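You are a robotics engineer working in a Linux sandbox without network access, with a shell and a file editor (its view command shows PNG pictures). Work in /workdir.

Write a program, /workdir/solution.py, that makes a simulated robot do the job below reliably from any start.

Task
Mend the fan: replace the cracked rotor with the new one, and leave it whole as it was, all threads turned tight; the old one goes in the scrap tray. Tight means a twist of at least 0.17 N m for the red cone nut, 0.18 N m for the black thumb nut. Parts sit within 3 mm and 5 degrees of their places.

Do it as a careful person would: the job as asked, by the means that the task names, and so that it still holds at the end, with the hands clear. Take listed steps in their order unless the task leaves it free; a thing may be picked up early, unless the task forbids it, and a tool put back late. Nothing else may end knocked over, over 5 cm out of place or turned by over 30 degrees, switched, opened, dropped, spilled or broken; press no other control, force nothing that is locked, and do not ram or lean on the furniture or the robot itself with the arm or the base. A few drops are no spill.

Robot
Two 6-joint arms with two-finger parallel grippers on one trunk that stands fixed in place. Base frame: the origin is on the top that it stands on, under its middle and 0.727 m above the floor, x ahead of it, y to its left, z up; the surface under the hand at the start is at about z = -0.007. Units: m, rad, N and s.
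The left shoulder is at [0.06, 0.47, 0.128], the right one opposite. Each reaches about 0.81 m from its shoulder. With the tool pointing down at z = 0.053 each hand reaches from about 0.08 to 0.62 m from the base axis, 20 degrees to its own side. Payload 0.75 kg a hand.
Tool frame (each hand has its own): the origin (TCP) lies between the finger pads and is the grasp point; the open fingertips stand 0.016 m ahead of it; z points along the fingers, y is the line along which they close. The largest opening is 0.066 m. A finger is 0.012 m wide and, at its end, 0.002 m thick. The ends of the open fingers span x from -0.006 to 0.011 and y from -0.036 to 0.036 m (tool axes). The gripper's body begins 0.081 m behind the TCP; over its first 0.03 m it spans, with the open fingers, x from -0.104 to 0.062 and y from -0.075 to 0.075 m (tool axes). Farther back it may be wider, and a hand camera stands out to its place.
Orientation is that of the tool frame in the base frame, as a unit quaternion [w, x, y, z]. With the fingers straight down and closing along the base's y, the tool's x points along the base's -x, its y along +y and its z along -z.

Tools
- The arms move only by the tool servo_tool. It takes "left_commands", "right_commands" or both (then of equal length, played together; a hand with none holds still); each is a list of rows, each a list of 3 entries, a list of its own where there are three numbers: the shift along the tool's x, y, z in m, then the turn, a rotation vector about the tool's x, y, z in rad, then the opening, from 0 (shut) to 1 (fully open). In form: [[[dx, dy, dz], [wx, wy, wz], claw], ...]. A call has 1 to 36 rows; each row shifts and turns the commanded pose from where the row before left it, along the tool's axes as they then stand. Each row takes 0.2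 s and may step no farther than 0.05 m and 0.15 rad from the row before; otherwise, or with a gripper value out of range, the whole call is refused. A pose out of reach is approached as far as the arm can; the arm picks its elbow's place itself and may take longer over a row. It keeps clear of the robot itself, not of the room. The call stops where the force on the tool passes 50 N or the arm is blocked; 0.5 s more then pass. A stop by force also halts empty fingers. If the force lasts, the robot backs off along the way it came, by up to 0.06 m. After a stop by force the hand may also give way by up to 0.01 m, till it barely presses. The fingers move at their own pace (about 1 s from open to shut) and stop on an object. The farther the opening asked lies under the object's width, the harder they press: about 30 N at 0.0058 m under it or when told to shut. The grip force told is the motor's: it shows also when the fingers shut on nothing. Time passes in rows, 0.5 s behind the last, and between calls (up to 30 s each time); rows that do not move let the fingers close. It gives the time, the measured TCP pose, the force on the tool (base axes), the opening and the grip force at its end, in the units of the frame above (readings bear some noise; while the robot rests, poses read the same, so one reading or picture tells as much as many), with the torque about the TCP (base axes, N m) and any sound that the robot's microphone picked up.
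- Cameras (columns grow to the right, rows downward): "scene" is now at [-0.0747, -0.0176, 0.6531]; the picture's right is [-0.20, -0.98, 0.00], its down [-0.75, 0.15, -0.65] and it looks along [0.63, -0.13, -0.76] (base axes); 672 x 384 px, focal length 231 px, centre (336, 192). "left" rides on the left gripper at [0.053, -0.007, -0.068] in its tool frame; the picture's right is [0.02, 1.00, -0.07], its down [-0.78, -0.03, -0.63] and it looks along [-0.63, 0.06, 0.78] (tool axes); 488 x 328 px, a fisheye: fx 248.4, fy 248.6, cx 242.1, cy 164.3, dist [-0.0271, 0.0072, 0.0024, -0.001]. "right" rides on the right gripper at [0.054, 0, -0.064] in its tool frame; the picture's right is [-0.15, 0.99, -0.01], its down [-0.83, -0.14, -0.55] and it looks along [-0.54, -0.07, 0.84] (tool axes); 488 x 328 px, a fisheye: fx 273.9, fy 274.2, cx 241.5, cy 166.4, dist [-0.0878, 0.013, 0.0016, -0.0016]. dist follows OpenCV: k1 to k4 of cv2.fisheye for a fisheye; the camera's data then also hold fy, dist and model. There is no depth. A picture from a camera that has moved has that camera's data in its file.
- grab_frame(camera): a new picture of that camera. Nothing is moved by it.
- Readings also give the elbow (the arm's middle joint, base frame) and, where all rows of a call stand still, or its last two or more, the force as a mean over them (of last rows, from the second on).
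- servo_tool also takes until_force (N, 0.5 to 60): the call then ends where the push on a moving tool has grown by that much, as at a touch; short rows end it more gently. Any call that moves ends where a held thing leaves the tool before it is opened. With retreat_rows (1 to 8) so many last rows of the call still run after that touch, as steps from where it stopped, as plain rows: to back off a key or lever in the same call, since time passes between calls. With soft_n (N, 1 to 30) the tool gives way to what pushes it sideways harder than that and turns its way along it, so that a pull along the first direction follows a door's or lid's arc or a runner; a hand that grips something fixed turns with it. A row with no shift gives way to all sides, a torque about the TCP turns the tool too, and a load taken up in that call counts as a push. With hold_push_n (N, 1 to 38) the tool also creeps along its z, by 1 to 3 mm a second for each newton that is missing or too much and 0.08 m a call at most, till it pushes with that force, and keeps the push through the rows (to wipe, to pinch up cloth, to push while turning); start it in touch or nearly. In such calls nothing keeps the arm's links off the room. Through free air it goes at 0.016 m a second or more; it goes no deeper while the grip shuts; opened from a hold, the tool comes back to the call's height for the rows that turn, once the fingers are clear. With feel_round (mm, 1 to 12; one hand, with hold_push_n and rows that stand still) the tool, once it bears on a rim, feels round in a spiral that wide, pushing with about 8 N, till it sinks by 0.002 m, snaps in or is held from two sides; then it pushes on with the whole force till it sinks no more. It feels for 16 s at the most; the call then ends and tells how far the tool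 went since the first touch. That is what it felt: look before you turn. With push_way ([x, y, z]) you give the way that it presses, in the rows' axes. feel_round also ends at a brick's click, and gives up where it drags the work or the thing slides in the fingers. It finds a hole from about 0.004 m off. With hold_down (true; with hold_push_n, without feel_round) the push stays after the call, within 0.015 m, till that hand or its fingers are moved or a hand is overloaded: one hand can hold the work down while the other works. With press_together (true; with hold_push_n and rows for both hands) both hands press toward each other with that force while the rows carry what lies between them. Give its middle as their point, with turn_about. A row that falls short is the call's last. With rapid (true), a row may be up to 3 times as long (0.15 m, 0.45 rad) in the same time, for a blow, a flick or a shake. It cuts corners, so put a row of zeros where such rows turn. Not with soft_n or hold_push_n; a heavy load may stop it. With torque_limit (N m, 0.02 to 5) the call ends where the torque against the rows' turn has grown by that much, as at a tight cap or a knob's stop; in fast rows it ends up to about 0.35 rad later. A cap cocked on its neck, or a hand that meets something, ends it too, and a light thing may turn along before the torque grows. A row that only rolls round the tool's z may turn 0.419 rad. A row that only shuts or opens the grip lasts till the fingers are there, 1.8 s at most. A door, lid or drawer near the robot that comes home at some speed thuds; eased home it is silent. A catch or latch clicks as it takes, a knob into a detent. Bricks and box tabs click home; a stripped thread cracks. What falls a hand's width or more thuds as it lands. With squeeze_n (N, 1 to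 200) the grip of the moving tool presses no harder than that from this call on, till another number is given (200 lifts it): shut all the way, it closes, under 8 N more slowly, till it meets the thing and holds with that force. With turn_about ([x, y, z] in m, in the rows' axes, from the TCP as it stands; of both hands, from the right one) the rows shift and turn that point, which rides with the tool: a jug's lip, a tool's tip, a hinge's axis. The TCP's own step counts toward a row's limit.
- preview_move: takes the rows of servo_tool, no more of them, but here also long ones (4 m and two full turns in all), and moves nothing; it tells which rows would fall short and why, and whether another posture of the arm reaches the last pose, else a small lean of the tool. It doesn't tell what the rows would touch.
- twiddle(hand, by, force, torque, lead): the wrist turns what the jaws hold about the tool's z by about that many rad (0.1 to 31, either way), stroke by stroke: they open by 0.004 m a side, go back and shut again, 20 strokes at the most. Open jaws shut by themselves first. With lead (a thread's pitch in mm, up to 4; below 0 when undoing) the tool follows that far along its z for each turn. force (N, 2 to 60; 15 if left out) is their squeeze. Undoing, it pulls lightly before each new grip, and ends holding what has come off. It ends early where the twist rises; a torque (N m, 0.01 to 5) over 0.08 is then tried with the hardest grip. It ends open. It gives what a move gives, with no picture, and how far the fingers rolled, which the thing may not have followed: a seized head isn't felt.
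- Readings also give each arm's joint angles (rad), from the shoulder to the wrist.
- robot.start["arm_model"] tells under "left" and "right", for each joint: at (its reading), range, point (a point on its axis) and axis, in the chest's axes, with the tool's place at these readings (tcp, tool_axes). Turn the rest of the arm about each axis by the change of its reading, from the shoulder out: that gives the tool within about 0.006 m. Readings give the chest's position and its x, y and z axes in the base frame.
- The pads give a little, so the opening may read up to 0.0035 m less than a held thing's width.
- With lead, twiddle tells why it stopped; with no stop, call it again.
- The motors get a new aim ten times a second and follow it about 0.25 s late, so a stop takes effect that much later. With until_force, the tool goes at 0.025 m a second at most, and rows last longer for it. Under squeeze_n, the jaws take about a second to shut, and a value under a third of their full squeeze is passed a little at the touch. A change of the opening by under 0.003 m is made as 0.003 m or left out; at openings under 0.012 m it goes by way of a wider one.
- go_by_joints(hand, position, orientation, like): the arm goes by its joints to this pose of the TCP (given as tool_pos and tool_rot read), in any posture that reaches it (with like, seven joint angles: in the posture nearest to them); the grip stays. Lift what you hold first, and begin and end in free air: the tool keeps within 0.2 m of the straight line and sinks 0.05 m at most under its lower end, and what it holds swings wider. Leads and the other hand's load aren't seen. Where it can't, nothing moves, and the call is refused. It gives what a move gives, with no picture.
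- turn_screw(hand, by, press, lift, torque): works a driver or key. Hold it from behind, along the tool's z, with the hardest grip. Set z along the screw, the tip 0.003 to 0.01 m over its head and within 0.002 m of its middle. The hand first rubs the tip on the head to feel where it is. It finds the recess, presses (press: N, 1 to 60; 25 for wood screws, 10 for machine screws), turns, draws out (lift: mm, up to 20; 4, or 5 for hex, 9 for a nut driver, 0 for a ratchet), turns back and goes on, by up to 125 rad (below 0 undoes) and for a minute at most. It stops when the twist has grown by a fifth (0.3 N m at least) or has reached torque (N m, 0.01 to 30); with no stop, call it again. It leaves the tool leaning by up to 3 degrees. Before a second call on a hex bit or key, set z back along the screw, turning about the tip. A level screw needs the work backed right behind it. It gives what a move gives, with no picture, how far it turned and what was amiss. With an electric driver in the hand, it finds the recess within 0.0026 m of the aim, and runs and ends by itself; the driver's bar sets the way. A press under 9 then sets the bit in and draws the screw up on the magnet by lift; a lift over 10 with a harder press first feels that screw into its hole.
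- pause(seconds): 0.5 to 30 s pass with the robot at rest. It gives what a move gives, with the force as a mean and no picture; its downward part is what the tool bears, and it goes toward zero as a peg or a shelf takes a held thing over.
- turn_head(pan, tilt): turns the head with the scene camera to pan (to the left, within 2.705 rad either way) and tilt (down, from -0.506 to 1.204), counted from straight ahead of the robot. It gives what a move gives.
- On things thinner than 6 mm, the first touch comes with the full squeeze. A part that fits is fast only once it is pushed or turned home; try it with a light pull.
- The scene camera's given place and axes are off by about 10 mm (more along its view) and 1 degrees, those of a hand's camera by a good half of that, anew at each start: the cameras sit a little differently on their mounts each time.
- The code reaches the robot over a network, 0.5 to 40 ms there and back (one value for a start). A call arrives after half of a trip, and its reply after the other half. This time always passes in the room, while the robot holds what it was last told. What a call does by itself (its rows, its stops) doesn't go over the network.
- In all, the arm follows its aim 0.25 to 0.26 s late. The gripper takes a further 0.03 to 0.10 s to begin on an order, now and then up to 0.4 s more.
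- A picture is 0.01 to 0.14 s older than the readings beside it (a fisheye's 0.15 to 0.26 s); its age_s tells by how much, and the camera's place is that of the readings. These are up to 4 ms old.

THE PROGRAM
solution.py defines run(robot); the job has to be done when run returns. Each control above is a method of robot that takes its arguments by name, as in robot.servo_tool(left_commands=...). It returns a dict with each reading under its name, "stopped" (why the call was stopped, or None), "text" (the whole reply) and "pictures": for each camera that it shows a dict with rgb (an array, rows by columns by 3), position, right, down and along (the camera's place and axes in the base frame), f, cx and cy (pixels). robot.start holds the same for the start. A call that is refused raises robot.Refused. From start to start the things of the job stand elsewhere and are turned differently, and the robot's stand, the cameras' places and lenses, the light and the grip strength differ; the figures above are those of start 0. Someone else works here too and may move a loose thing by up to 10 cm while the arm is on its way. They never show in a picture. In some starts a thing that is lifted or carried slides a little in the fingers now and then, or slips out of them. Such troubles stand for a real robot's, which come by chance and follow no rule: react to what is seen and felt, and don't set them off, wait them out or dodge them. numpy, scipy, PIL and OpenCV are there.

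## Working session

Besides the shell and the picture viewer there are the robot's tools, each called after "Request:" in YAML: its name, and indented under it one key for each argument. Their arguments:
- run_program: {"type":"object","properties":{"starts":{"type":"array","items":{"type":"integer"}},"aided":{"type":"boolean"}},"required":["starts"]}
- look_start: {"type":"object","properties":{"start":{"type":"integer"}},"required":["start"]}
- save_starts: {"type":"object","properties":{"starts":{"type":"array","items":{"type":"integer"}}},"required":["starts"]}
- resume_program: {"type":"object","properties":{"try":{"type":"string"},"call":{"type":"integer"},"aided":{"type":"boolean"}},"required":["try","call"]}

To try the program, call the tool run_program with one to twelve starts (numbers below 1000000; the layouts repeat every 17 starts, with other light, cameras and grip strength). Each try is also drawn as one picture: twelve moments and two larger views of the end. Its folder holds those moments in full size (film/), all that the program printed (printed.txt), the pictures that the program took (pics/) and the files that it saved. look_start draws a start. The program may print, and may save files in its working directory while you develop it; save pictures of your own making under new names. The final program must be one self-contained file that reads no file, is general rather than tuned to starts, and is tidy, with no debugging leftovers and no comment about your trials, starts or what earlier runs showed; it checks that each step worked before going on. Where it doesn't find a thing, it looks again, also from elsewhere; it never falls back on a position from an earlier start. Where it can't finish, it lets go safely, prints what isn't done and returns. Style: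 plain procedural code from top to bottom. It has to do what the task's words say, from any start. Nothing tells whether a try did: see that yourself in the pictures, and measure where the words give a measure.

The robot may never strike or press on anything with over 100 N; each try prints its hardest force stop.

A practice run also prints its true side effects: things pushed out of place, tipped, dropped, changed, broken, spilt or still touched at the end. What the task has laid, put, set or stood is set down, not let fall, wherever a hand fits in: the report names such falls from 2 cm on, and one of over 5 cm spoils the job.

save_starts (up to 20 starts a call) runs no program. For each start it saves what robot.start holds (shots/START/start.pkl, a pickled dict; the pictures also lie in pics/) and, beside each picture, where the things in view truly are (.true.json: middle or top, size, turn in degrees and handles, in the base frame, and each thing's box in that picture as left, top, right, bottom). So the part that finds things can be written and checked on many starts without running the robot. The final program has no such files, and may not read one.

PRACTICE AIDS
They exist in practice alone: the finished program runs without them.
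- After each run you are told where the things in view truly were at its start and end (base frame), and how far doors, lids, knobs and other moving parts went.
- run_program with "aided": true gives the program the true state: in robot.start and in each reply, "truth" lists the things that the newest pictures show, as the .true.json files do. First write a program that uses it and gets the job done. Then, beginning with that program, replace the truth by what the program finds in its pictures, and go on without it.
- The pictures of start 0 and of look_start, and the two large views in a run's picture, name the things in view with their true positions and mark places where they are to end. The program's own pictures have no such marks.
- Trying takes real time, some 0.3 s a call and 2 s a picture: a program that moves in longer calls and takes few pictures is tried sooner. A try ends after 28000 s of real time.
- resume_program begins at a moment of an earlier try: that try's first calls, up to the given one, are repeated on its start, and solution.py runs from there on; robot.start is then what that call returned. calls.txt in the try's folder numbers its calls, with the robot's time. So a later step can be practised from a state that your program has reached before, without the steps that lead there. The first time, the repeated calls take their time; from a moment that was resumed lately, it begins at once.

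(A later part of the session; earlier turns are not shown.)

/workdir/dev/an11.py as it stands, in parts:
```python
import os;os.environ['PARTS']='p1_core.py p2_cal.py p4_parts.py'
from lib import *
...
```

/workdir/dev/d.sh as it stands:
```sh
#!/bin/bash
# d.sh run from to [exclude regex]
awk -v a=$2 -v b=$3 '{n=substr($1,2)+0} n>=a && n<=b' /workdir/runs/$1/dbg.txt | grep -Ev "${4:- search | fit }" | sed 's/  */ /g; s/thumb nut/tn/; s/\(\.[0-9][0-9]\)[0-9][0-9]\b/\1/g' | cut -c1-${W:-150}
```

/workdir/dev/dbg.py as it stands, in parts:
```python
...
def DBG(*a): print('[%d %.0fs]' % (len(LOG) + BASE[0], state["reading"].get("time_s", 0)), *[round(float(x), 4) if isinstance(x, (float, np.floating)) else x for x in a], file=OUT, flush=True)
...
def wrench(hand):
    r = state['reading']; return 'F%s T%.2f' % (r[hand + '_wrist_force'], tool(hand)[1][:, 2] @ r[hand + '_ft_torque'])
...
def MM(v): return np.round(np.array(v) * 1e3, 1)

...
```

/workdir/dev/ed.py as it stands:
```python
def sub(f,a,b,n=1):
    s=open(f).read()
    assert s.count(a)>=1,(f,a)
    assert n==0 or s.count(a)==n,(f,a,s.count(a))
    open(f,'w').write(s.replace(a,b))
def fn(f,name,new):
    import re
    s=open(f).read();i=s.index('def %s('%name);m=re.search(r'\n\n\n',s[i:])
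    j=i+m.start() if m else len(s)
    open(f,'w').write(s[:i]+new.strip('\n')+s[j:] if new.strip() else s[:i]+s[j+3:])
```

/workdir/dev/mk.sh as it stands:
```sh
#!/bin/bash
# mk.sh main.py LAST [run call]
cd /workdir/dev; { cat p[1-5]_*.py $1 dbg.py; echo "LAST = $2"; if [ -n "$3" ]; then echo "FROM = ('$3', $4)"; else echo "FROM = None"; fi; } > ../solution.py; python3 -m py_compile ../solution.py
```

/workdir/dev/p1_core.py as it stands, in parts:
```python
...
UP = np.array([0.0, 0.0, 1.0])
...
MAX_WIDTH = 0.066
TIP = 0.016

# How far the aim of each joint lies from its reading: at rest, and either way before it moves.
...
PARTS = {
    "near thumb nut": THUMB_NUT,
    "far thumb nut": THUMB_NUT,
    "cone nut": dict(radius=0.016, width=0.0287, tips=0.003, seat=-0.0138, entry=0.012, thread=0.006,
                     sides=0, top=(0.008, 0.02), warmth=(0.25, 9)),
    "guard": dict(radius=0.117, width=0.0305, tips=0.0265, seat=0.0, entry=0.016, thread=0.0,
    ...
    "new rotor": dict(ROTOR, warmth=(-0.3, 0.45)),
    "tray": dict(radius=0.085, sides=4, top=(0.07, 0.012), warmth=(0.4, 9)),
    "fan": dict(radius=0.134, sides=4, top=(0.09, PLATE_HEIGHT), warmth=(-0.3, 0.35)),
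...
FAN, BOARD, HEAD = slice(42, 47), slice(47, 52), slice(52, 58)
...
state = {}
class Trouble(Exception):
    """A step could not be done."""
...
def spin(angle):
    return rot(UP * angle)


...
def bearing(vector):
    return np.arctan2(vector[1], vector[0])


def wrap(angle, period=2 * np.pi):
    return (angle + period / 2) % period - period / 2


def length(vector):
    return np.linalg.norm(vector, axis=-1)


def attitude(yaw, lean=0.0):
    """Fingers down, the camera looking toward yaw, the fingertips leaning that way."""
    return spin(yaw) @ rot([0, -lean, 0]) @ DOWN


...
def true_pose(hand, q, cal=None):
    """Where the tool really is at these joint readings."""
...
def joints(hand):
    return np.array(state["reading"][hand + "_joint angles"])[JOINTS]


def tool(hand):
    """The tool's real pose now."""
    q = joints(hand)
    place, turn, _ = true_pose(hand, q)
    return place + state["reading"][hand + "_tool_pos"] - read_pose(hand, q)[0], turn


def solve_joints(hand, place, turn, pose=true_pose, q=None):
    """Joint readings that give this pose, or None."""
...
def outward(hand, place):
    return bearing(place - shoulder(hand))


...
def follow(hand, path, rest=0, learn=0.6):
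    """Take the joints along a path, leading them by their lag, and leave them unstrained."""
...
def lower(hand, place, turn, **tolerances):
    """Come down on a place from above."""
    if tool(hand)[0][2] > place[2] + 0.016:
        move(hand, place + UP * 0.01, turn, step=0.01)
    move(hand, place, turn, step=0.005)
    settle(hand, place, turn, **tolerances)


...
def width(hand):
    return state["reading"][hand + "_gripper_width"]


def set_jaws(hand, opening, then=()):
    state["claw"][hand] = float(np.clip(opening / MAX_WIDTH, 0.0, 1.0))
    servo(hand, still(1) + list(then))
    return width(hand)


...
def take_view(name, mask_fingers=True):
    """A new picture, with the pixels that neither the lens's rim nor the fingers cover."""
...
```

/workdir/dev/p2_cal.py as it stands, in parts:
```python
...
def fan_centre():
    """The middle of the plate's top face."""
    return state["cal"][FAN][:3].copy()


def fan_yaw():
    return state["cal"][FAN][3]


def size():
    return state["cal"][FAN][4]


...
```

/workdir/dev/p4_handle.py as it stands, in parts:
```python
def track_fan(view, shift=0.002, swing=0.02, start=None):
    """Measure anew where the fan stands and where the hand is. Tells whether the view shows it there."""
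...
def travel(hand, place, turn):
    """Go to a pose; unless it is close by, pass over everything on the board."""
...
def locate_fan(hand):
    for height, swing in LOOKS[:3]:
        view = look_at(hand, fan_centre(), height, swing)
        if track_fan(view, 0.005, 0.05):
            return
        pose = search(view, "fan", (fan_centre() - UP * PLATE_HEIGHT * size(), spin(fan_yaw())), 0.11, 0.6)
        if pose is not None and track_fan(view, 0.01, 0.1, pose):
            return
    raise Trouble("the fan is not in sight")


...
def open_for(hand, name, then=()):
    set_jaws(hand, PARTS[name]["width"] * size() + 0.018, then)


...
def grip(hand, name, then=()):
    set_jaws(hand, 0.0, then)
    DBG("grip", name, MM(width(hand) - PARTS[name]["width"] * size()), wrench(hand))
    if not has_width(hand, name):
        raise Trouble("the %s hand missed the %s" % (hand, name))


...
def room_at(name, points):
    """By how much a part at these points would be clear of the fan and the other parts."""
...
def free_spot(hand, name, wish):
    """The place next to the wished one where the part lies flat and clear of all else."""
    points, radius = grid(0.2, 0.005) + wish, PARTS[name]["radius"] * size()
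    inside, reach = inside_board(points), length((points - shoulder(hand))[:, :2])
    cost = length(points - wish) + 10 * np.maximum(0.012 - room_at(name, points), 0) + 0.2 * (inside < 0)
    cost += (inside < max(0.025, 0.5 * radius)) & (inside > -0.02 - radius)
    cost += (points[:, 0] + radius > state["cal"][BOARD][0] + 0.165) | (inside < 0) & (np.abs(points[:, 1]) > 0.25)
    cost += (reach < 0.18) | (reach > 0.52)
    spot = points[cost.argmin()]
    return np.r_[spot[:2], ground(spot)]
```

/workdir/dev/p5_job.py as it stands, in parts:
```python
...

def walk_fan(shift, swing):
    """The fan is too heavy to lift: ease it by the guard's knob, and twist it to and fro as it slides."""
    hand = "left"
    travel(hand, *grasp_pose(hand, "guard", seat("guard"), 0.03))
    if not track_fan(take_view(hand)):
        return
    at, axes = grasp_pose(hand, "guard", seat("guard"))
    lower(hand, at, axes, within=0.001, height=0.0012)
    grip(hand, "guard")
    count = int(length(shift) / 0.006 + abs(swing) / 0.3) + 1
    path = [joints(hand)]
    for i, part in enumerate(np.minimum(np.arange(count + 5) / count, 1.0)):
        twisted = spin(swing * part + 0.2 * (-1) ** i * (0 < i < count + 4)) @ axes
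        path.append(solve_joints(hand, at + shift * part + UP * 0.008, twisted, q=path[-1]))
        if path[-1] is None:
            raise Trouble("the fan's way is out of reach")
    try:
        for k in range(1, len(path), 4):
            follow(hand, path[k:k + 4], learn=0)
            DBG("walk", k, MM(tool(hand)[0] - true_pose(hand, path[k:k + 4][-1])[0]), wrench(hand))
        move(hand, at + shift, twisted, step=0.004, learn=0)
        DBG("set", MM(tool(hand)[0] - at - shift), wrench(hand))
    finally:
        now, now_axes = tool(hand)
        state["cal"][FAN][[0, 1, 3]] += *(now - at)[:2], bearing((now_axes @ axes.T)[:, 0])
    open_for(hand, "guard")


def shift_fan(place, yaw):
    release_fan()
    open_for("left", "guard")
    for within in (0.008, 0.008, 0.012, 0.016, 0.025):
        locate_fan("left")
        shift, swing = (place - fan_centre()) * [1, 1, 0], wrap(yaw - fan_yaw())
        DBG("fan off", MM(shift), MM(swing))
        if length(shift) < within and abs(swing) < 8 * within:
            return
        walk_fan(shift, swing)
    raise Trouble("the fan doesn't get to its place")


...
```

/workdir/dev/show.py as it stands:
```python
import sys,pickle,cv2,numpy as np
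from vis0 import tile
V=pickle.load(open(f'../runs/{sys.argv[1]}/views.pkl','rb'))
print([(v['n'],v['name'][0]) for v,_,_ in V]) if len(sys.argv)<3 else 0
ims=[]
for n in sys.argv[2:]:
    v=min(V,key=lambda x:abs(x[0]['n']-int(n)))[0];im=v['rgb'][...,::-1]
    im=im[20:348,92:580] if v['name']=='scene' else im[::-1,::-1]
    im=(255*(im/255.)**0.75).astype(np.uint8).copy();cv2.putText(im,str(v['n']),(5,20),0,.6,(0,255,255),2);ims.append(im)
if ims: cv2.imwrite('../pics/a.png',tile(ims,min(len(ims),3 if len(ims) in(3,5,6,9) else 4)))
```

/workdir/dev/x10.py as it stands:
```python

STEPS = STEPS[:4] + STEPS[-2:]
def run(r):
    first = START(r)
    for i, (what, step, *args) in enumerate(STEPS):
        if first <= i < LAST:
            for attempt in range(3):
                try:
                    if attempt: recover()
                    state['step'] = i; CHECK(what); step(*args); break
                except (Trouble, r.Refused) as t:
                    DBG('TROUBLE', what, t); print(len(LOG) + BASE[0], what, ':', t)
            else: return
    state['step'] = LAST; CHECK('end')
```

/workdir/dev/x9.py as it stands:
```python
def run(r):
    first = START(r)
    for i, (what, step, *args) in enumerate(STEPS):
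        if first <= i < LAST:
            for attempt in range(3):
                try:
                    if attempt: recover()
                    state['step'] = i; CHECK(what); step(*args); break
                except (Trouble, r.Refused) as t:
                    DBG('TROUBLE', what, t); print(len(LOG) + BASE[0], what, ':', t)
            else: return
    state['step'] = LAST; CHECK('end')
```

Request:
run_program:
  starts: [6,7,8,10,11,13,14,15]
  aided: true

```text
start 6: the program ran to its end; ended at 178 s after 117 calls; force stops 0; side effects: the hand isn't clear of vent guard; picture: runs/018_start6/film.png
truly, at the start (base frame, m): exhaust fan frame middle [0.324, -0.013, 0.048], turned -81.0 degrees; new rotor middle [0.255, -0.237, 0.018], turned -85.0 degrees; wire guard middle [0.324, -0.013, 0.094], turned -81.0 degrees; red cone nut middle [0.324, -0.013, 0.073], turned -81.0 degrees; black thumb nut middle [0.24, 0.049, 0.086], turned -81.0 degrees; black thumb nut middle [0.409, -0.075, 0.086], turned -81.0 degrees; cracked rotor middle [0.325, -0.016, 0.05], turned -81.0 degrees; scrap tray top [0.394, -0.348, 0.01], turned -82.0 degrees; fan repair board middle [0.305, -0.039, 0.002], turned -85.0 degrees; scrap tray middle [0.394, -0.348, 0.017], turned 98.0 degrees; exhaust fan leaflet middle [0.597, -0.025, 0.127], turned -91.0 degrees
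truly, at the end (base frame, m): exhaust fan frame middle [0.304, 0.004, 0.048], turned -50.0 degrees; new rotor middle [0.276, -0.211, 0.018], turned -84.0 degrees; wire guard middle [0.304, 0.004, 0.094], turned -50.0 degrees; red cone nut middle [0.304, 0.004, 0.073], turned -50.0 degrees; black thumb nut middle [0.2, 0.012, 0.086], turned -50.0 degrees; black thumb nut middle [0.409, -0.005, 0.086], turned -50.0 degrees; cracked rotor middle [0.306, 0.002, 0.05], turned -50.0 degrees; scrap tray top [0.394, -0.348, 0.01], turned -82.0 degrees; fan repair board middle [0.305, -0.039, 0.002], turned -85.0 degrees; scrap tray middle [0.394, -0.348, 0.017], turned 98.0 degrees; exhaust fan leaflet middle [0.597, -0.025, 0.127], turned -91.0 degrees
85 bringing the fan within reach of both hands : the left arm was stopped: stopped in row 15 (left hand): the held thing left the tool; the commanded pose is now the measured one
101 bringing the fan within reach of both hands : the left arm was stopped: stopped in row 13 (left hand): the held thing left the tool; the commanded pose is now the measured one
117 bringing the fan within reach of both hands : the left arm was stopped: stopped in row 10 (left hand): the held thing left the tool; the commanded pose is now the measured one

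start 7: the program ran to its end; ended at 146 s after 93 calls; force stops 0; side effects: the hand isn't clear of vent guard; picture: runs/018_start7/film.png
truly, at the start (base frame, m): exhaust fan frame middle [0.318, 0.085, 0.05], turned -93.0 degrees; new rotor middle [0.174, -0.156, 0.018], turned 12.0 degrees; wire guard middle [0.318, 0.085, 0.098], turned -93.0 degrees; red cone nut middle [0.318, 0.085, 0.076], turned -93.0 degrees; black thumb nut middle [0.246, 0.165, 0.089], turned -93.0 degrees; black thumb nut middle [0.39, 0.005, 0.089], turned -93.0 degrees; cracked rotor middle [0.318, 0.083, 0.052], turned -93.0 degrees; scrap tray top [0.369, -0.26, 0.011], turned 10.0 degrees; scrap tray middle [0.369, -0.26, 0.018], turned -170.0 degrees; fan repair board middle [0.33, 0.05, 0.003], turned -91.0 degrees; exhaust fan leaflet middle [0.6, 0.06, 0.131], turned -91.0 degrees
truly, at the end (base frame, m): exhaust fan frame middle [0.322, 0.079, 0.05], turned -107.0 degrees; new rotor middle [0.174, -0.156, 0.018], turned 12.0 degrees; wire guard middle [0.322, 0.079, 0.098], turned -107.0 degrees; red cone nut middle [0.322, 0.079, 0.076], turned -107.0 degrees; black thumb nut middle [0.272, 0.174, 0.089], turned -107.0 degrees; black thumb nut middle [0.372, -0.016, 0.089], turned -107.0 degrees; cracked rotor middle [0.322, 0.076, 0.052], turned -108.0 degrees; scrap tray top [0.37, -0.26, 0.011], turned 10.0 degrees; fan repair board middle [0.33, 0.05, 0.003], turned -91.0 degrees; scrap tray middle [0.37, -0.26, 0.018], turned -170.0 degrees; exhaust fan leaflet middle [0.6, 0.06, 0.131], turned -91.0 degrees; small teal t-shirt middle [0.139, -0.709, 0.034], its own corners (two of the hem, then the upper outer ends) [[0.064,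 -0.704, 0.0], [0.13, -0.701, 0.0], [0.191, -0.798, 0.0], [0.082, -0.623, 0.0]], the middle of its top edge [0.229, -0.73, 0.0], 21% lying open
60 bringing the fan within reach of both hands : the left arm was stopped: stopped in row 9 (left hand): the held thing left the tool; the commanded pose is now the measured one
78 bringing the fan within reach of both hands : the left arm was stopped: stopped in row 13 (left hand): the held thing left the tool; the commanded pose is now the measured one
93 bringing the fan within reach of both hands : the left arm was stopped: stopped in row 12 (left hand): the held thing left the tool; the commanded pose is now the measured one

start 8: the program ran to its end; ended at 189 s after 116 calls; force stops 0; side effects: none; picture: runs/018_start8/film.png
truly, at the start (base frame, m): exhaust fan frame middle [0.336, 0.172, 0.051], turned -52.0 degrees; new rotor middle [0.197, -0.069, 0.017], turned 179.0 degrees; wire guard middle [0.336, 0.172, 0.101], turned -52.0 degrees; red cone nut middle [0.336, 0.172, 0.078], turned -52.0 degrees; black thumb nut middle [0.222, 0.186, 0.092], turned -52.0 degrees; black thumb nut middle [0.449, 0.158, 0.092], turned -52.0 degrees; cracked rotor middle [0.338, 0.17, 0.052], turned -52.0 degrees; scrap tray top [0.404, -0.219, 0.009], turned 88.0 degrees; fan repair board middle [0.351, 0.073, 0.0], turned -91.0 degrees; scrap tray middle [0.404, -0.219, 0.017], turned -92.0 degrees; exhaust fan leaflet middle [0.609, -0.066, 0.121], turned -92.0 degrees
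truly, at the end (base frame, m): exhaust fan frame middle [0.334, 0.173, 0.051], turned -53.0 degrees; new rotor middle [0.108, -0.078, 0.009], turned 179.0 degrees; wire guard middle [0.334, 0.173, 0.101], turned -53.0 degrees; red cone nut middle [0.334, 0.173, 0.078], turned -53.0 degrees; black thumb nut middle [0.22, 0.188, 0.092], turned -53.0 degrees; black thumb nut middle [0.448, 0.157, 0.092], turned -53.0 degrees; cracked rotor middle [0.335, 0.17, 0.052], turned -53.0 degrees; scrap tray top [0.404, -0.219, 0.009], turned 88.0 degrees; scrap tray middle [0.404, -0.219, 0.017], turned -92.0 degrees; fan repair board middle [0.351, 0.073, 0.0], turned -91.0 degrees; small teal t-shirt middle [0.138, -0.689, 0.031], its own corners (two of the hem, then the upper outer ends) [[0.064, -0.682, -0.002], [0.13, -0.68, -0.003], [0.189, -0.779, -0.003], [0.084, -0.602, -0.003]], the middle of its top edge [0.228, -0.711, -0.002], 21% lying open

start 10: the program ran to its end; ended at 291 s after 174 calls; force stops 0; side effects: none; picture: runs/018_start10/film.png
truly, at the start (base frame, m): exhaust fan frame middle [0.401, 0.068, 0.041], turned -114.0 degrees; new rotor middle [0.256, -0.116, 0.012], turned 30.0 degrees; wire guard middle [0.401, 0.068, 0.085], turned -114.0 degrees; red cone nut middle [0.401, 0.068, 0.064], turned -114.0 degrees; black thumb nut middle [0.365, 0.162, 0.077], turned -114.0 degrees; black thumb nut middle [0.437, -0.025, 0.077], turned -114.0 degrees; cracked rotor middle [0.4, 0.066, 0.042], turned -114.0 degrees; scrap tray top [0.413, -0.272, 0.005], turned -89.0 degrees; fan repair board middle [0.36, 0.04, -0.004], turned -88.0 degrees; scrap tray middle [0.413, -0.272, 0.011], turned 91.0 degrees;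 exhaust fan leaflet middle [0.621, 0.024, 0.122], turned -88.0 degrees
truly, at the end (base frame, m): exhaust fan frame middle [0.395, 0.069, 0.041], turned -111.0 degrees; new rotor middle [0.272, -0.315, 0.012], turned 30.0 degrees; wire guard middle [0.395, 0.069, 0.085], turned -111.0 degrees; red cone nut middle [0.395, 0.069, 0.064], turned -111.0 degrees; black thumb nut middle [0.354, 0.16, 0.077], turned -111.0 degrees; black thumb nut middle [0.436, -0.022, 0.077], turned -111.0 degrees; cracked rotor middle [0.395, 0.067, 0.042], turned -110.0 degrees; scrap tray top [0.413, -0.272, 0.005], turned -89.0 degrees; scrap tray middle [0.413, -0.272, 0.011], turned 91.0 degrees; fan repair board middle [0.36, 0.039, -0.004], turned -88.0 degrees
82 bringing the fan within reach of both hands : the left arm was stopped: stopped in row 4 (left hand): the held thing left the tool; the commanded pose is now the measured one
123 bringing the fan within reach of both hands : the left hand missed the guard
162 putting the fan back : the left arm was stopped: stopped in row 13 (left hand): the held thing left the tool; the commanded pose is now the measured one

start 11: the program ran to its end; ended at 154 s after 96 calls; force stops 0; side effects: the hand isn't clear of vent guard; picture: runs/018_start11/film.png
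truly, at the start (base frame, m): exhaust fan frame middle [0.25, 0.176, 0.044], turned -85.0 degrees; new rotor middle [0.214, -0.164, 0.015], turned -161.0 degrees; wire guard middle [0.25, 0.176, 0.087], turned -85.0 degrees; red cone nut middle [0.25, 0.176, 0.067], turned -85.0 degrees; black thumb nut middle [0.174, 0.24, 0.08], turned -85.0 degrees; black thumb nut middle [0.326, 0.113, 0.08], turned -85.0 degrees; cracked rotor middle [0.25, 0.174, 0.045], turned -85.0 degrees; scrap tray top [0.391, -0.278, 0.008], turned 92.0 degrees; fan repair board middle [0.312, 0.024, -0.001], turned -88.0 degrees; exhaust fan leaflet middle [0.593, 0.012, 0.127], turned -90.0 degrees; scrap tray middle [0.391, -0.278, 0.014], turned -88.0 degrees
truly, at the end (base frame, m): exhaust fan frame middle [0.304, 0.041, 0.044], turned -32.0 degrees; new rotor middle [0.214, -0.164, 0.015], turned -161.0 degrees; wire guard middle [0.304, 0.041, 0.087], turned -32.0 degrees; red cone nut middle [0.304, 0.041, 0.067], turned -32.0 degrees; black thumb nut middle [0.207, 0.019, 0.08], turned -32.0 degrees; black thumb nut middle [0.401, 0.063, 0.08], turned -32.0 degrees; cracked rotor middle [0.307, 0.039, 0.045], turned -31.0 degrees; scrap tray top [0.391, -0.278, 0.008], turned 92.0 degrees; fan repair board middle [0.312, 0.024, -0.001], turned -88.0 degrees; scrap tray middle [0.391, -0.278, 0.014], turned -88.0 degrees; exhaust fan leaflet middle [0.593, 0.012, 0.127], turned -90.0 degrees
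63 bringing the fan within reach of both hands : the left arm was stopped: stopped in row 15 (left hand): the held thing left the tool; the commanded pose is now the measured one
79 bringing the fan within reach of both hands : the left arm was stopped: stopped in row 12 (left hand): the held thing left the tool; the commanded pose is now the measured one
96 bringing the fan within reach of both hands : the left arm was stopped: stopped in row 12 (left hand): the held thing left the tool; the commanded pose is now the measured one

start 13: the program ran to its end; ended at 197 s after 118 calls; force stops 0; side effects: none; picture: runs/018_start13/film.png
truly, at the start (base frame, m): exhaust fan frame middle [0.341, 0.022, 0.044], turned -103.0 degrees; new rotor middle [0.255, -0.15, 0.011], turned -105.0 degrees; wire guard middle [0.341, 0.022, 0.093], turned -103.0 degrees; red cone nut middle [0.341, 0.022, 0.07], turned -103.0 degrees; black thumb nut middle [0.281, 0.117, 0.085], turned -103.0 degrees; black thumb nut middle [0.402, -0.072, 0.085], turned -103.0 degrees; cracked rotor middle [0.341, 0.02, 0.045], turned -103.0 degrees; scrap tray top [0.365, -0.302, 0.003], turned -49.0 degrees; fan repair board middle [0.298, 0.012, -0.006], turned -93.0 degrees; exhaust fan leaflet middle [0.579, 0.052, 0.115], turned -93.0 degrees; scrap tray middle [0.365, -0.302, 0.01], turned 131.0 degrees
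truly, at the end (base frame, m): exhaust fan frame middle [0.305, 0.03, 0.044], turned -66.0 degrees; new rotor middle [0.211, -0.169, 0.011], turned -104.0 degrees; wire guard middle [0.305, 0.03, 0.093], turned -66.0 degrees; red cone nut middle [0.305, 0.03, 0.07], turned -66.0 degrees; black thumb nut middle [0.2, 0.07, 0.085], turned -66.0 degrees; black thumb nut middle [0.411, -0.01, 0.085], turned -66.0 degrees; cracked rotor middle [0.306, 0.028, 0.045], turned -66.0 degrees; scrap tray top [0.365, -0.302, 0.003], turned -49.0 degrees; fan repair board middle [0.298, 0.012, -0.006], turned -93.0 degrees; scrap tray middle [0.365, -0.302, 0.01], turned 131.0 degrees; exhaust fan leaflet middle [0.579, 0.052, 0.115], turned -93.0 degrees
96 bringing the fan within reach of both hands : the fan is not in sight
107 bringing the fan within reach of both hands : the fan is not in sight
118 bringing the fan within reach of both hands : the fan is not in sight

start 14: the program ran to its end; ended at 251 s after 162 calls; force stops 0; side effects: the hand isn't clear of vent guard; picture: runs/018_start14/film.png
truly, at the start (base frame, m): exhaust fan frame middle [0.354, 0.147, 0.052], turned -33.0 degrees; new rotor middle [0.176, -0.105, 0.019], turned -169.0 degrees; wire guard middle [0.354, 0.147, 0.101], turned -33.0 degrees; red cone nut middle [0.354, 0.147, 0.078], turned -33.0 degrees; black thumb nut middle [0.244, 0.125, 0.092], turned -33.0 degrees; black thumb nut middle [0.463, 0.17, 0.092], turned -33.0 degrees; cracked rotor middle [0.356, 0.146, 0.053], turned -33.0 degrees; scrap tray top [0.358, -0.266, 0.011], turned -22.0 degrees; fan repair board middle [0.318, 0.051, 0.002], turned -94.0 degrees; scrap tray middle [0.358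, -0.266, 0.018], turned 158.0 degrees; exhaust fan leaflet middle [0.599, 0.051, 0.129], turned -92.0 degrees
truly, at the end (base frame, m): exhaust fan frame middle [0.33, 0.092, 0.052], turned -43.0 degrees; new rotor middle [0.208, -0.164, 0.019], turned -169.0 degrees; wire guard middle [0.33, 0.092, 0.101], turned -43.0 degrees; red cone nut middle [0.33, 0.092, 0.078], turned -43.0 degrees; black thumb nut middle [0.218, 0.087, 0.092], turned -43.0 degrees; black thumb nut middle [0.442, 0.096, 0.092], turned -43.0 degrees; cracked rotor middle [0.333, 0.091, 0.053], turned -36.0 degrees; scrap tray top [0.358, -0.267, 0.011], turned -22.0 degrees; fan repair board middle [0.319, 0.051, 0.002], turned -94.0 degrees; scrap tray middle [0.358, -0.267, 0.018], turned 158.0 degrees; exhaust fan leaflet middle [0.599, 0.051, 0.129], turned -92.0 degrees; small teal t-shirt middle [0.111, -0.69, 0.033], its own corners (two of the hem, then the upper outer ends) [[0.037, -0.683, 0.0], [0.103, -0.682, 0.0], [0.161, -0.781, -0.001], [0.058, -0.603, -0.001]], the middle of its top edge [0.201, -0.714, 0.0], 21% lying open
84 bringing the fan within reach of both hands : the left arm was stopped: stopped in row 6 (left hand): the held thing left the tool; the commanded pose is now the measured one
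130 putting the fan back : the left arm was stopped: stopped in row 13 (left hand): the held thing left the tool; the commanded pose is now the measured one
147 putting the fan back : the left arm was stopped: stopped in row 3 (left hand): the held thing left the tool; the commanded pose is now the measured one
162 putting the fan back : the left arm was stopped: stopped in row 13 (left hand): the held thing left the tool; the commanded pose is now the measured one

start 15: the program ran to its end; ended at 165 s after 111 calls; force stops 0; side effects: none; picture: runs/018_start15/film.png
truly, at the start (base frame, m): exhaust fan frame middle [0.301, 0.127, 0.051], turned -143.0 degrees; new rotor middle [0.235, -0.123, 0.018], turned -22.0 degrees; wire guard middle [0.301, 0.127, 0.101], turned -143.0 degrees; red cone nut middle [0.301, 0.127, 0.078], turned -143.0 degrees; black thumb nut middle [0.317, 0.24, 0.092], turned -143.0 degrees; black thumb nut middle [0.285, 0.014, 0.092], turned -143.0 degrees; cracked rotor middle [0.299, 0.125, 0.052], turned -143.0 degrees; scrap tray top [0.384, -0.258, 0.009], turned 90.0 degrees; fan repair board middle [0.328, 0.014, 0.001], turned -90.0 degrees; scrap tray middle [0.384, -0.258, 0.017], turned -90.0 degrees; exhaust fan leaflet middle [0.599, 0.038, 0.128], turned -89.0 degrees
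truly, at the end (base frame, m): exhaust fan frame middle [0.284, 0.091, 0.051], turned -159.0 degrees; new rotor middle [0.101, -0.12, 0.009], turned -22.0 degrees; wire guard middle [0.284, 0.091, 0.101], turned -159.0 degrees; red cone nut middle [0.284, 0.091, 0.078], turned -159.0 degrees; black thumb nut middle [0.33, 0.195, 0.092], turned -159.0 degrees; black thumb nut middle [0.237, -0.013, 0.092], turned -159.0 degrees; cracked rotor middle [0.281, 0.089, 0.052], turned -159.0 degrees; scrap tray top [0.383, -0.258, 0.009], turned 90.0 degrees; fan repair board middle [0.327, 0.014, 0.001], turned -90.0 degrees; scrap tray middle [0.383, -0.258, 0.017], turned -90.0 degrees; exhaust fan leaflet middle [0.599, 0.038, 0.128], turned -89.0 degrees; small teal t-shirt middle [0.169, -0.748, 0.031], its own corners (two of the hem, then the upper outer ends) [[0.095, -0.747, -0.002], [0.16, -0.741, -0.002], [0.226, -0.835, -0.003], [0.109, -0.665, -0.003]], the middle of its top edge [0.26, -0.765, -0.002], 21% lying open
80 bringing the fan within reach of both hands : the left arm was stopped: stopped in row 16 (left hand): the held thing left the tool; the commanded pose is now the measured one
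95 bringing the fan within reach of both hands : the left arm was stopped: stopped in row 13 (left hand): the held thing left the tool; the commanded pose is now the measured one
111 bringing the fan within reach of both hands : the left arm was stopped: stopped in row 10 (left hand): the held thing left the tool; the commanded pose is now the measured one
```

```bash
cd /workdir/dev && for s in 8 10 11 13; do echo == $s; grep -E " walk | set |fan off|TROUBLE" ../runs/018_start$s/dbg.txt | sed 's/  */ /g' | cut -c1-90 | head -14; done; ./d.sh 018_start13 86 96 | head -8
```

```text
== 8
[72 104s] fan off [ -34.3 -153. -0. ] 470.4
[78 114s] walk 1 [ 0.2 1.7 -7.8] F[3.3, -2.3, -0.1] T0.02
[79 117s] walk 5 [-0.9 2.3 -7.9] F[0.2, 0.0, -2.6] T-0.24
[80 120s] walk 9 [-0.5 1.6 -7.7] F[1.2, -1.2, -1.1] T-0.17
[81 124s] walk 13 [ 0.6 1.8 -7.5] F[0.9, -2.3, 0.0] T-0.16
[82 127s] walk 17 [-0. 2.1 -7.7] F[-1.8, 1.8, -1.1] T-0.20
[83 130s] walk 21 [ 0.4 2.4 -7.6] F[1.2, -0.7, -1.0] T-0.29
[84 134s] walk 25 [ 0.9 2.2 -7.5] F[-0.4, 1.3, -0.7] T-0.30
[85 137s] walk 29 [-0.7 1. -7.5] F[1.0, -2.2, 0.1] T-0.14
[86 138s] walk 33 [-1.2 0.7 -7.4] F[0.0, 1.6, -3.7] T0.05
[87 139s] set [-1.2 0.9 0.5] F[-1.3, 2.6, 2.2] T0.17
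[90 142s] fan off [ 1.3 -1.3 -0. ] 2.5
[93 145s] fan off [ 35.3 152.5 -0. ] -466.5
[99 153s] walk 1 [-0.3 -0.1 -8.3] F[0.5, -2.7, -4.6] T-0.23
== 10
[73 108s] fan off [-99.1 -45.2 0. ] 1556.4
[80 119s] walk 1 [ 3.4 1.5 -4.2] F[5.2, -5.6, -0.4] T-0.10
[81 123s] walk 5 [ 4.6 3.4 -3.7] F[-2.2, 4.2, -2.7] T-0.13
[82 124s] TROUBLE bringing the fan within reach of both hands the left arm was stopped: st
[90 134s] fan off [-80.1 -40.1 0. ] 1536.5
[98 150s] walk 1 [-0.2 0.9 -8.4] F[-2.0, 3.4, -3.8] T0.01
[99 154s] walk 5 [-1.5 1.8 -7.1] F[-2.8, 3.8, -8.5] T-0.07
[100 157s] walk 9 [ 0.1 2.7 -6.1] F[0.6, -1.3, -7.1] T-0.02
[101 161s] walk 13 [-0. 1.2 -5.9] F[2.4, -3.7, -4.2] T-0.26
[102 165s] walk 17 [-0.8 2.8 -5.3] F[-1.5, 3.7, -7.4] T0.04
[103 167s] walk 21 [-4.1 0.3 -5.4] F[2.1, -3.5, -8.0] T0.10
[104 168s] walk 25 [-4.7 1.3 -5.1] F[-2.4, 6.5, -9.7] T0.26
[105 169s] set [-4.6 1.3 2.9] F[-0.7, -2.0, -5.7] T0.14
[112 184s] fan off [-25.3 -9.3 0. ] 318.5
== 11
[52 75s] fan off [ 58.8 -157.5 0. ] 1043.5
[59 87s] walk 1 [ 1.3 1. -6.1] F[1.0, 0.9, -9.0] T-0.07
[60 90s] walk 5 [-1.6 1.4 -6.8] F[0.3, -0.5, -9.8] T-0.00
[61 94s] walk 9 [-1. 1.5 -6.6] F[-1.9, 1.8, -9.0] T0.05
[62 98s] walk 13 [-0.1 0.7 -5. ] F[0.7, -2.0, -0.6] T-0.38
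[63 101s] TROUBLE bringing the fan within reach of both hands the left arm was stopped: st
[71 110s] fan off [ 28.6 -79.9 0. ] 658.2
[77 120s] walk 1 [ 0.5 2.3 -6.6] F[0.2, -0.2, -7.0] T-0.03
[78 124s] walk 5 [ 0.4 2.5 -5.1] F[-2.5, 3.1, -4.4] T-0.11
[79 127s] TROUBLE bringing the fan within reach of both hands the left arm was stopped: st
[87 135s] fan off [ 16.1 -50.8 0. ] 361.4
[94 147s] walk 1 [-1. 1.8 -7.2] F[0.6, -1.7, -2.4] T0.02
[95 150s] walk 5 [ 1.3 3.7 -5.3] F[0.6, -1.8, -0.3] T-0.28
[96 154s] TROUBLE bringing the fan within reach of both hands the left arm was stopped: st
== 13
[78 117s] fan off [-34.9 -0.6 0. ] 1346.8
[85 128s] walk 1 [-0.4 1.7 -7. ] F[-2.5, 3.0, -4.2] T-0.26
[86 132s] walk 5 [ 1.3 1.9 -6. ] F[0.0, -1.6, -6.9] T-0.31
[87 135s] walk 9 [ 2.6 1.7 -4.6] F[1.6, -2.7, -3.6] T-0.39
[88 138s] walk 13 [ 1.7 1.4 -3.7] F[1.3, -4.9, 0.9] T-0.47
[89 139s] set [1.7 1.5 4.3] F[-1.2, 2.1, 4.0] T-0.37
[96 154s] TROUBLE bringing the fan within reach of both hands the fan is not in sight
[107 176s] TROUBLE bringing the fan within reach of both hands the fan is not in sight
[118 197s] TROUBLE bringing the fan within reach of both hands the fan is not in sight
[86 132s] walk 5 [ 1.3 1.9 -6. ] F[0.0, -1.6, -6.9] T-0.31
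[87 135s] walk 9 [ 2.6 1.7 -4.6] F[1.6, -2.7, -3.6] T-0.39
[88 138s] walk 13 [ 1.7 1.4 -3.7] F[1.3, -4.9, 0.9] T-0.47
[89 139s] set [1.7 1.5 4.3] F[-1.2, 2.1, 4.0] T-0.37
[92 143s] track 92 False [0.32 0.36 0.07 0.38] 0.31 28.0 0.40 [ 2.9 -1.5 0. 11.7 0.2] [ 0.3 0. -0.3] ([0.305, 0.03, 0.044], -66.0, 0)
[92 143s] track 92 True [0.33 0. 0.53 0.44] 0.42 29.0 0.48 [ 11.6 38.1 -0.1 396.6 0. ] [ 0.4 -0. 0. ] ([0.305, 0.03, 0.044], -66.0, 0)
[94 147s] track 94 False [0.36 0.15 0.21 0.26] 0.25 24.0 0.55 [ -0.9 -2.9 -0. -22.5 0.1] [ 0. 0.1 -0. ] ([0.305, 0.03, 0.044], -66.0, 0)
[94 147s] track 94 True [0.82 0.33 0. 0.42] 0.54 47.0 0.57 [ 10.3 4.7 0. 363.2 -0.2] [-0.1 0.2 0.1] ([0.305, 0.03, 0.044], -66.0, 0)
```

```bash
cd /workdir/dev && python3 - <<'E'
from ed import *
f='p5_job.py'
fn(f,'walk_fan','''
def hub_pose(swing, above=0.0):
    """The tool's pose on the guard's hub, with each finger midway between two spokes."""
    yaw = outward("left", fan_centre()) - swing / 2
    turn = attitude(yaw + wrap(fan_yaw() + np.pi / 8 - yaw, np.pi / 4))
    return fan_centre() + UP * (PARTS["hub"]["tips"] * size() + TIP + above) - turn[:, 0] * FINGER_MIDDLE, turn


def walk_fan(shift, swing):
    """The fan is too heavy to lift and tips when dragged, so twist it to and fro as it slides."""
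    hand = "left"
    travel(hand, *hub_pose(swing, 0.04))
    if not track_fan(take_view(hand)):
        return
    lower(hand, *hub_pose(swing, 0.012), within=0.001)
    at, axes = hub_pose(swing)
    lower(hand, at, axes, within=0.0015, height=0.0015)
    DBG("in", wrench(hand)); take_view(hand)
    grip(hand, "hub")
    take_view(hand)
    count = int(length(shift) / 0.007 + abs(swing) / 0.5) + 1
    path = [joints(hand)]
    for i, part in enumerate(np.minimum(np.arange(1, count + 5) / count, 1.0)):
        turn = spin(swing * part + 0.1 * min(3, count + 3 - i) * (-1) ** i) @ axes
        path.append(solve_joints(hand, at + shift * part + (axes - turn)[:, 0] * FINGER_MIDDLE, turn, q=path[-1]))
        if path[-1] is None:
            raise Trouble("the fan's way is out of reach")
    try:
        for k in range(1, len(path), 4):
            follow(hand, path[k:k + 4], learn=0)
            DBG("walk", k, MM(tool(hand)[0] - true_pose(hand, path[k:k + 4][-1])[0]), MM(joints(hand)[5] - path[k:k + 4][-1][5]), MM(width(hand)), wrench(hand))
    finally:
        now, now_axes = tool(hand)
        state["cal"][FAN][[0, 1, 3]] += *(now - at)[:2], bearing((now_axes @ axes.T)[:, 0])
    open_for(hand, "hub")
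''')
sub(f,'''    open_for("left", "guard")
    for within''','''    open_for("left", "hub")
    for within''')
sub('p1_core.py','''    "tray": dict''','''    "hub": dict(width=0.046, tips=0.015),
    "tray": dict''')
sub('p1_core.py','TIP = 0.016\n','TIP, FINGER_MIDDLE = 0.016, 0.003\n')
sub('p4_handle.py','''    set_jaws(hand, PARTS[name]["width"] * size() + 0.018, then)''','''    set_jaws(hand, min(PARTS[name]["width"] * size() + 0.018, 0.06 * size()), then)''')
sub('p4_handle.py','''spin(fan_yaw())), 0.11, 0.6)''','''spin(fan_yaw())), 0.11)''')
E
./mk.sh x10.py 6
```

```text
(no output)
```

Request:
run_program:
  starts: [7,11,15]
  aided: true

```text
start 7: the program ran to its end; ended at 151 s after 96 calls; force stops 0; side effects: none; picture: runs/019_start7/film.png
truly, at the start (base frame, m): exhaust fan frame middle [0.318, 0.085, 0.05], turned -93.0 degrees; new rotor middle [0.174, -0.156, 0.018], turned 12.0 degrees; wire guard middle [0.318, 0.085, 0.098], turned -93.0 degrees; red cone nut middle [0.318, 0.085, 0.076], turned -93.0 degrees; black thumb nut middle [0.246, 0.165, 0.089], turned -93.0 degrees; black thumb nut middle [0.39, 0.005, 0.089], turned -93.0 degrees; cracked rotor middle [0.318, 0.083, 0.052], turned -93.0 degrees; scrap tray top [0.369, -0.26, 0.011], turned 10.0 degrees; scrap tray middle [0.369, -0.26, 0.018], turned -170.0 degrees; fan repair board middle [0.33, 0.05, 0.003], turned -91.0 degrees; exhaust fan leaflet middle [0.6, 0.06, 0.131], turned -91.0 degrees
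truly, at the end (base frame, m): exhaust fan frame middle [0.317, 0.084, 0.05], turned -96.0 degrees; new rotor middle [0.174, -0.156, 0.018], turned 12.0 degrees; wire guard middle [0.317, 0.084, 0.098], turned -96.0 degrees; red cone nut middle [0.317, 0.084, 0.076], turned -96.0 degrees; black thumb nut middle [0.249, 0.168, 0.089], turned -96.0 degrees; black thumb nut middle [0.385, 0.001, 0.089], turned -96.0 degrees; cracked rotor middle [0.315, 0.083, 0.052], turned -141.0 degrees; scrap tray top [0.37, -0.26, 0.011], turned 10.0 degrees; scrap tray middle [0.37, -0.26, 0.018], turned -170.0 degrees; fan repair board middle [0.33, 0.05, 0.003], turned -91.0 degrees; small teal t-shirt middle [0.139, -0.709, 0.034], its own corners (two of the hem, then the upper outer ends) [[0.064, -0.704, 0.0], [0.13, -0.701, 0.0], [0.191, -0.798, 0.0], [0.082, -0.623, 0.0]], the middle of its top edge [0.229, -0.73, 0.0], 21% lying open

start 11: the program ran to its end; ended at 178 s after 101 calls; force stops 0; side effects: none; picture: runs/019_start11/film.png
truly, at the start (base frame, m): exhaust fan frame middle [0.25, 0.176, 0.044], turned -85.0 degrees; new rotor middle [0.214, -0.164, 0.015], turned -161.0 degrees; wire guard middle [0.25, 0.176, 0.087], turned -85.0 degrees; red cone nut middle [0.25, 0.176, 0.067], turned -85.0 degrees; black thumb nut middle [0.174, 0.24, 0.08], turned -85.0 degrees; black thumb nut middle [0.326, 0.113, 0.08], turned -85.0 degrees; cracked rotor middle [0.25, 0.174, 0.045], turned -85.0 degrees; scrap tray top [0.391, -0.278, 0.008], turned 92.0 degrees; fan repair board middle [0.312, 0.024, -0.001], turned -88.0 degrees; exhaust fan leaflet middle [0.593, 0.012, 0.127], turned -90.0 degrees; scrap tray middle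 [0.391, -0.278, 0.014], turned -88.0 degrees
truly, at the end (base frame, m): exhaust fan frame middle [0.251, 0.176, 0.044], turned -85.0 degrees; new rotor middle [0.214, -0.164, 0.015], turned -161.0 degrees; wire guard middle [0.251, 0.176, 0.087], turned -85.0 degrees; red cone nut middle [0.251, 0.176, 0.067], turned -85.0 degrees; black thumb nut middle [0.175, 0.24, 0.08], turned -85.0 degrees; black thumb nut middle [0.327, 0.111, 0.08], turned -85.0 degrees; cracked rotor middle [0.252, 0.173, 0.045], turned -75.0 degrees; scrap tray top [0.391, -0.278, 0.008], turned 92.0 degrees; scrap tray middle [0.391, -0.278, 0.014], turned -88.0 degrees; fan repair board middle [0.312, 0.024, -0.001], turned -88.0 degrees

start 15: the program ran to its end; ended at 197 s after 126 calls; force stops 0; side effects: none; picture: runs/019_start15/film.png
truly, at the start (base frame, m): exhaust fan frame middle [0.301, 0.127, 0.051], turned -143.0 degrees; new rotor middle [0.235, -0.123, 0.018], turned -22.0 degrees; wire guard middle [0.301, 0.127, 0.101], turned -143.0 degrees; red cone nut middle [0.301, 0.127, 0.078], turned -143.0 degrees; black thumb nut middle [0.317, 0.24, 0.092], turned -143.0 degrees; black thumb nut middle [0.285, 0.014, 0.092], turned -143.0 degrees; cracked rotor middle [0.299, 0.125, 0.052], turned -143.0 degrees; scrap tray top [0.384, -0.258, 0.009], turned 90.0 degrees; fan repair board middle [0.328, 0.014, 0.001], turned -90.0 degrees; scrap tray middle [0.384, -0.258, 0.017], turned -90.0 degrees; exhaust fan leaflet middle [0.599, 0.038, 0.128], turned -89.0 degrees
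truly, at the end (base frame, m): exhaust fan frame middle [0.302, 0.125, 0.051], turned -146.0 degrees; new rotor middle [0.231, -0.164, 0.018], turned -32.0 degrees; wire guard middle [0.302, 0.125, 0.101], turned -146.0 degrees; red cone nut middle [0.302, 0.125, 0.078], turned -146.0 degrees; black thumb nut middle [0.323, 0.237, 0.092], turned -146.0 degrees; black thumb nut middle [0.28, 0.013, 0.092], turned -146.0 degrees; cracked rotor middle [0.3, 0.124, 0.052], turned -150.0 degrees; scrap tray top [0.384, -0.255, 0.009], turned 90.0 degrees; scrap tray middle [0.384, -0.255, 0.017], turned -90.0 degrees; fan repair board middle [0.328, 0.013, 0.001], turned -90.0 degrees; small teal t-shirt middle [0.169, -0.748, 0.031], its own corners (two of the hem, then the upper outer ends) [[0.095, -0.747, -0.002], [0.16, -0.741, -0.002], [0.226, -0.835, -0.003], [0.109, -0.665, -0.003]], the middle of its top edge [0.26, -0.765, -0.002], 21% lying open
```

```bash
cd /workdir/dev && for s in 7 15; do echo == $s; grep -E " walk | in |grip|fan off|TROUBLE|loose|down" ../runs/019_start$s/dbg.txt | sed 's/  */ /g' | cut -c1-120 | head -24; done; grep -E "grip|fan off" ../runs/019_start11/dbg.txt; python3 show.py 019_start15 $(grep " in " ../runs/019_start15/dbg.txt | head -1 | sed 's/\[\([0-9]*\).*/\1/' | awk '{print $1+1, $1+3}') 66
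```

```text
== 7
[45 63s] loose new rotor 23 [ 166.9 -155.3 1.3] -8.6 [-0.1593 0.025 ] ([0.174, -0.156, 0.018], 12.0, 9)
[45 63s] loose tray 23 [ 358.6 -257. 10.7] 0.8 [-0.2596 0.0817] ([0.369, -0.26, 0.018], -170.0, 0)
[47 70s] loose new rotor 47 [ 165.2 -156.2 6.9] -3.0 [-9.0485 0.1045] ([0.174, -0.156, 0.018], 12.0, 9)
[52 78s] fan off [-12.6 -63.5 0. ] 1195.5
[57 84s] in F[0.9, -0.6, 0.0] T0.03
[59 85s] grip hub 1.0 F[-0.4, 0.8, -0.9] T0.07
[61 90s] walk 1 [-0.9 6.4 0.7] 39.8 47.7 F[-3.2, 3.5, 6.7] T-1.22
[62 94s] walk 5 [-5. 3. 0.5] 43.0 47.7 F[-6.6, 6.9, 2.6] T-1.35
[63 99s] walk 9 [-3.3 0.1 0.8] 46.6 47.7 F[-3.7, 3.6, 1.2] T-1.29
[64 102s] walk 13 [-2.2 -0.9 1. ] 10.8 47.1 F[-1.0, -0.6, 2.8] T-0.22
[68 107s] fan off [2.9 0.3 0. ] 50.8
[71 110s] fan off [15.3 63.6 0. ] -1144.4
[81 122s] in F[0.7, -0.1, 0.0] T0.05
[83 124s] grip hub 1.0 F[0.0, -0.3, -0.5] T0.07
[85 128s] walk 1 [3.3 0.3 1.2] 49.5 47.4 F[-0.8, -0.7, 0.0] T-1.45
[86 132s] walk 5 [ 0.1 -1.7 1.4] 49.4 47.4 F[0.8, -3.7, 1.5] T-1.38
[87 137s] walk 9 [-2.4 -3.5 1.2] 47.1 47.4 F[-4.1, -1.4, -1.4] T-1.44
[88 140s] walk 13 [-0.7 -0.9 1.1] 11.9 47.4 F[-0.4, -2.2, 0.0] T-0.37
[92 146s] fan off [0.5 0.2 0. ] 49.4
== 15
[45 62s] loose new rotor 23 [ 240.7 -115.9 7.4] 1.2 [-0.1919 0.0722] ([0.235, -0.123, 0.018], -22.0, 0)
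[45 62s] loose tray 23 [ 395.2 -250.9 6.4] 0.2 [-0.3869 -0.0714] ([0.384, -0.258, 0.017], -90.0, 0)
[47 68s] loose new rotor 47 [ 237.8 -117. 5.1] -1.1 [-0.5108 -0.0391] ([0.235, -0.123, 0.018], -22.0, 0)
[50 71s] loose new rotor 50 [ 238.2 -116.7 5. ] -1.1 [-0.5167 -0.0665] ([0.235, -0.123, 0.018], -22.0, 0)
[53 74s] loose new rotor 53 [ 237.6 -116.7 4.7] -1.4 [-0.3941 -0.0729] ([0.235, -0.123, 0.018], -22.0, 0)
[58 81s] grip new rotor 0.5 F[0.9, -0.9, 0.6] T-0.04
[68 95s] down [1.4 2.1 4.8] F[-3.5, -3.3, 19.8] T0.03
[71 98s] loose new rotor 71 [ 246. -158.1 11. ] 4.9 [-8.7083 5.8268] ([0.241, -0.163, 0.025], -23.0, 10)
[77 108s] fan off [ -3.5 -113.7 0. ] -1096.3
[84 117s] in F[1.1, 0.5, -1.0] T0.07
[86 119s] grip hub 0.8 F[0.2, 1.3, 0.3] T0.03
[88 123s] walk 1 [6.9 5. 1.6] 34.5 50.4 F[2.3, -2.4, 2.9] T-0.94
[89 128s] walk 5 [8.4 6.2 1.7] 28.8 50.4 F[-1.1, 3.9, -1.4] T-0.75
[90 132s] walk 9 [9.2 6.2 1.6] 29.0 50.4 F[2.8, -1.0, 3.2] T-0.61
[91 137s] walk 13 [10.4 6. 1.2] 31.7 50.4 F[2.6, -0.5, 1.6] T-0.84
[92 141s] walk 17 [6.2 2.9 1.5] 28.0 50.4 F[-0.3, 0.9, -0.6] T-0.61
[93 144s] walk 21 [-0.4 1. 1.2] -12.6 50.4 F[-2.8, 4.4, -0.4] T0.42
[97 148s] fan off [ 0.1 -2.6 0. ] -40.6
[100 151s] fan off [ 4.8 110.1 0. ] 1053.7
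[109 162s] in F[0.8, -0.7, -0.1] T0.01
[111 164s] grip hub 0.7 F[3.4, -4.7, 2.6] T-0.02
[113 168s] walk 1 [-1.5 -2.8 1.6] 27.5 50.4 F[-2.2, -2.9, 1.6] T-0.90
[114 172s] walk 5 [-0. 0.3 1.9] 27.6 50.4 F[1.2, -3.2, 1.9] T-0.83
[115 177s] walk 9 [-0.7 -0.2 2.2] 29.4 50.4 F[-2.5, 2.1, -0.6] T-0.89
[52 75s] fan off [  58.5 -157.     0. ] 1044.6
[62 87s] grip hub 0.3 F[0.5, -1.7, 0.2] T0.01
[74 124s] fan off [ 2.2 -1.3  0. ] -7.0
[77 126s] fan off [-56.5 155.8   0. ] -1049.9
[84 135s] grip hub 0.7 F[1.0, -5.3, 3.1] T-0.21
[97 173s] fan off [ 0.1 -0.2  0. ] 3.6
```

View /workdir/pics/a.png

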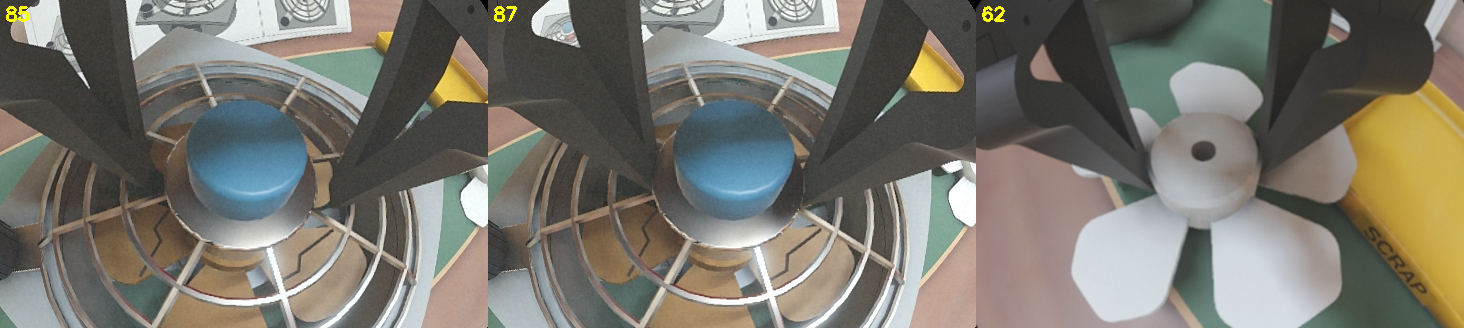

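```bash
cd /workdir/dev && python3 - <<'E'
from ed import *
sub('p4_handle.py','''    cost = length(points - wish) + 10 * np.maximum(0.012 - room_at(name, points), 0) + 0.2 * (inside < 0)
''','''    room = room_at(name, points)
    cost = length(points - wish) + 10 * np.maximum(0.015 - room, 0) + 0.5 * (room < 0.005) + 0.2 * (inside < 0)
''')
sub('p5_job.py','''        for k in range(1, len(path), 4):
            follow(hand, path[k:k + 4], learn=0)
            DBG("walk", k, MM(tool(hand)[0] - true_pose(hand, path[k:k + 4][-1])[0]), MM(joints(hand)[5] - path[k:k + 4][-1][5]), MM(width(hand)), wrench(hand))
''','''        follow(hand, path[1:], learn=0)
''')
sub('p5_job.py','''    DBG("in", wrench(hand)); take_view(hand)
    grip(hand, "hub")
    take_view(hand)
''','''    grip(hand, "hub")
''')
E
./mk.sh x9.py 16
```

```text
(no output)
```

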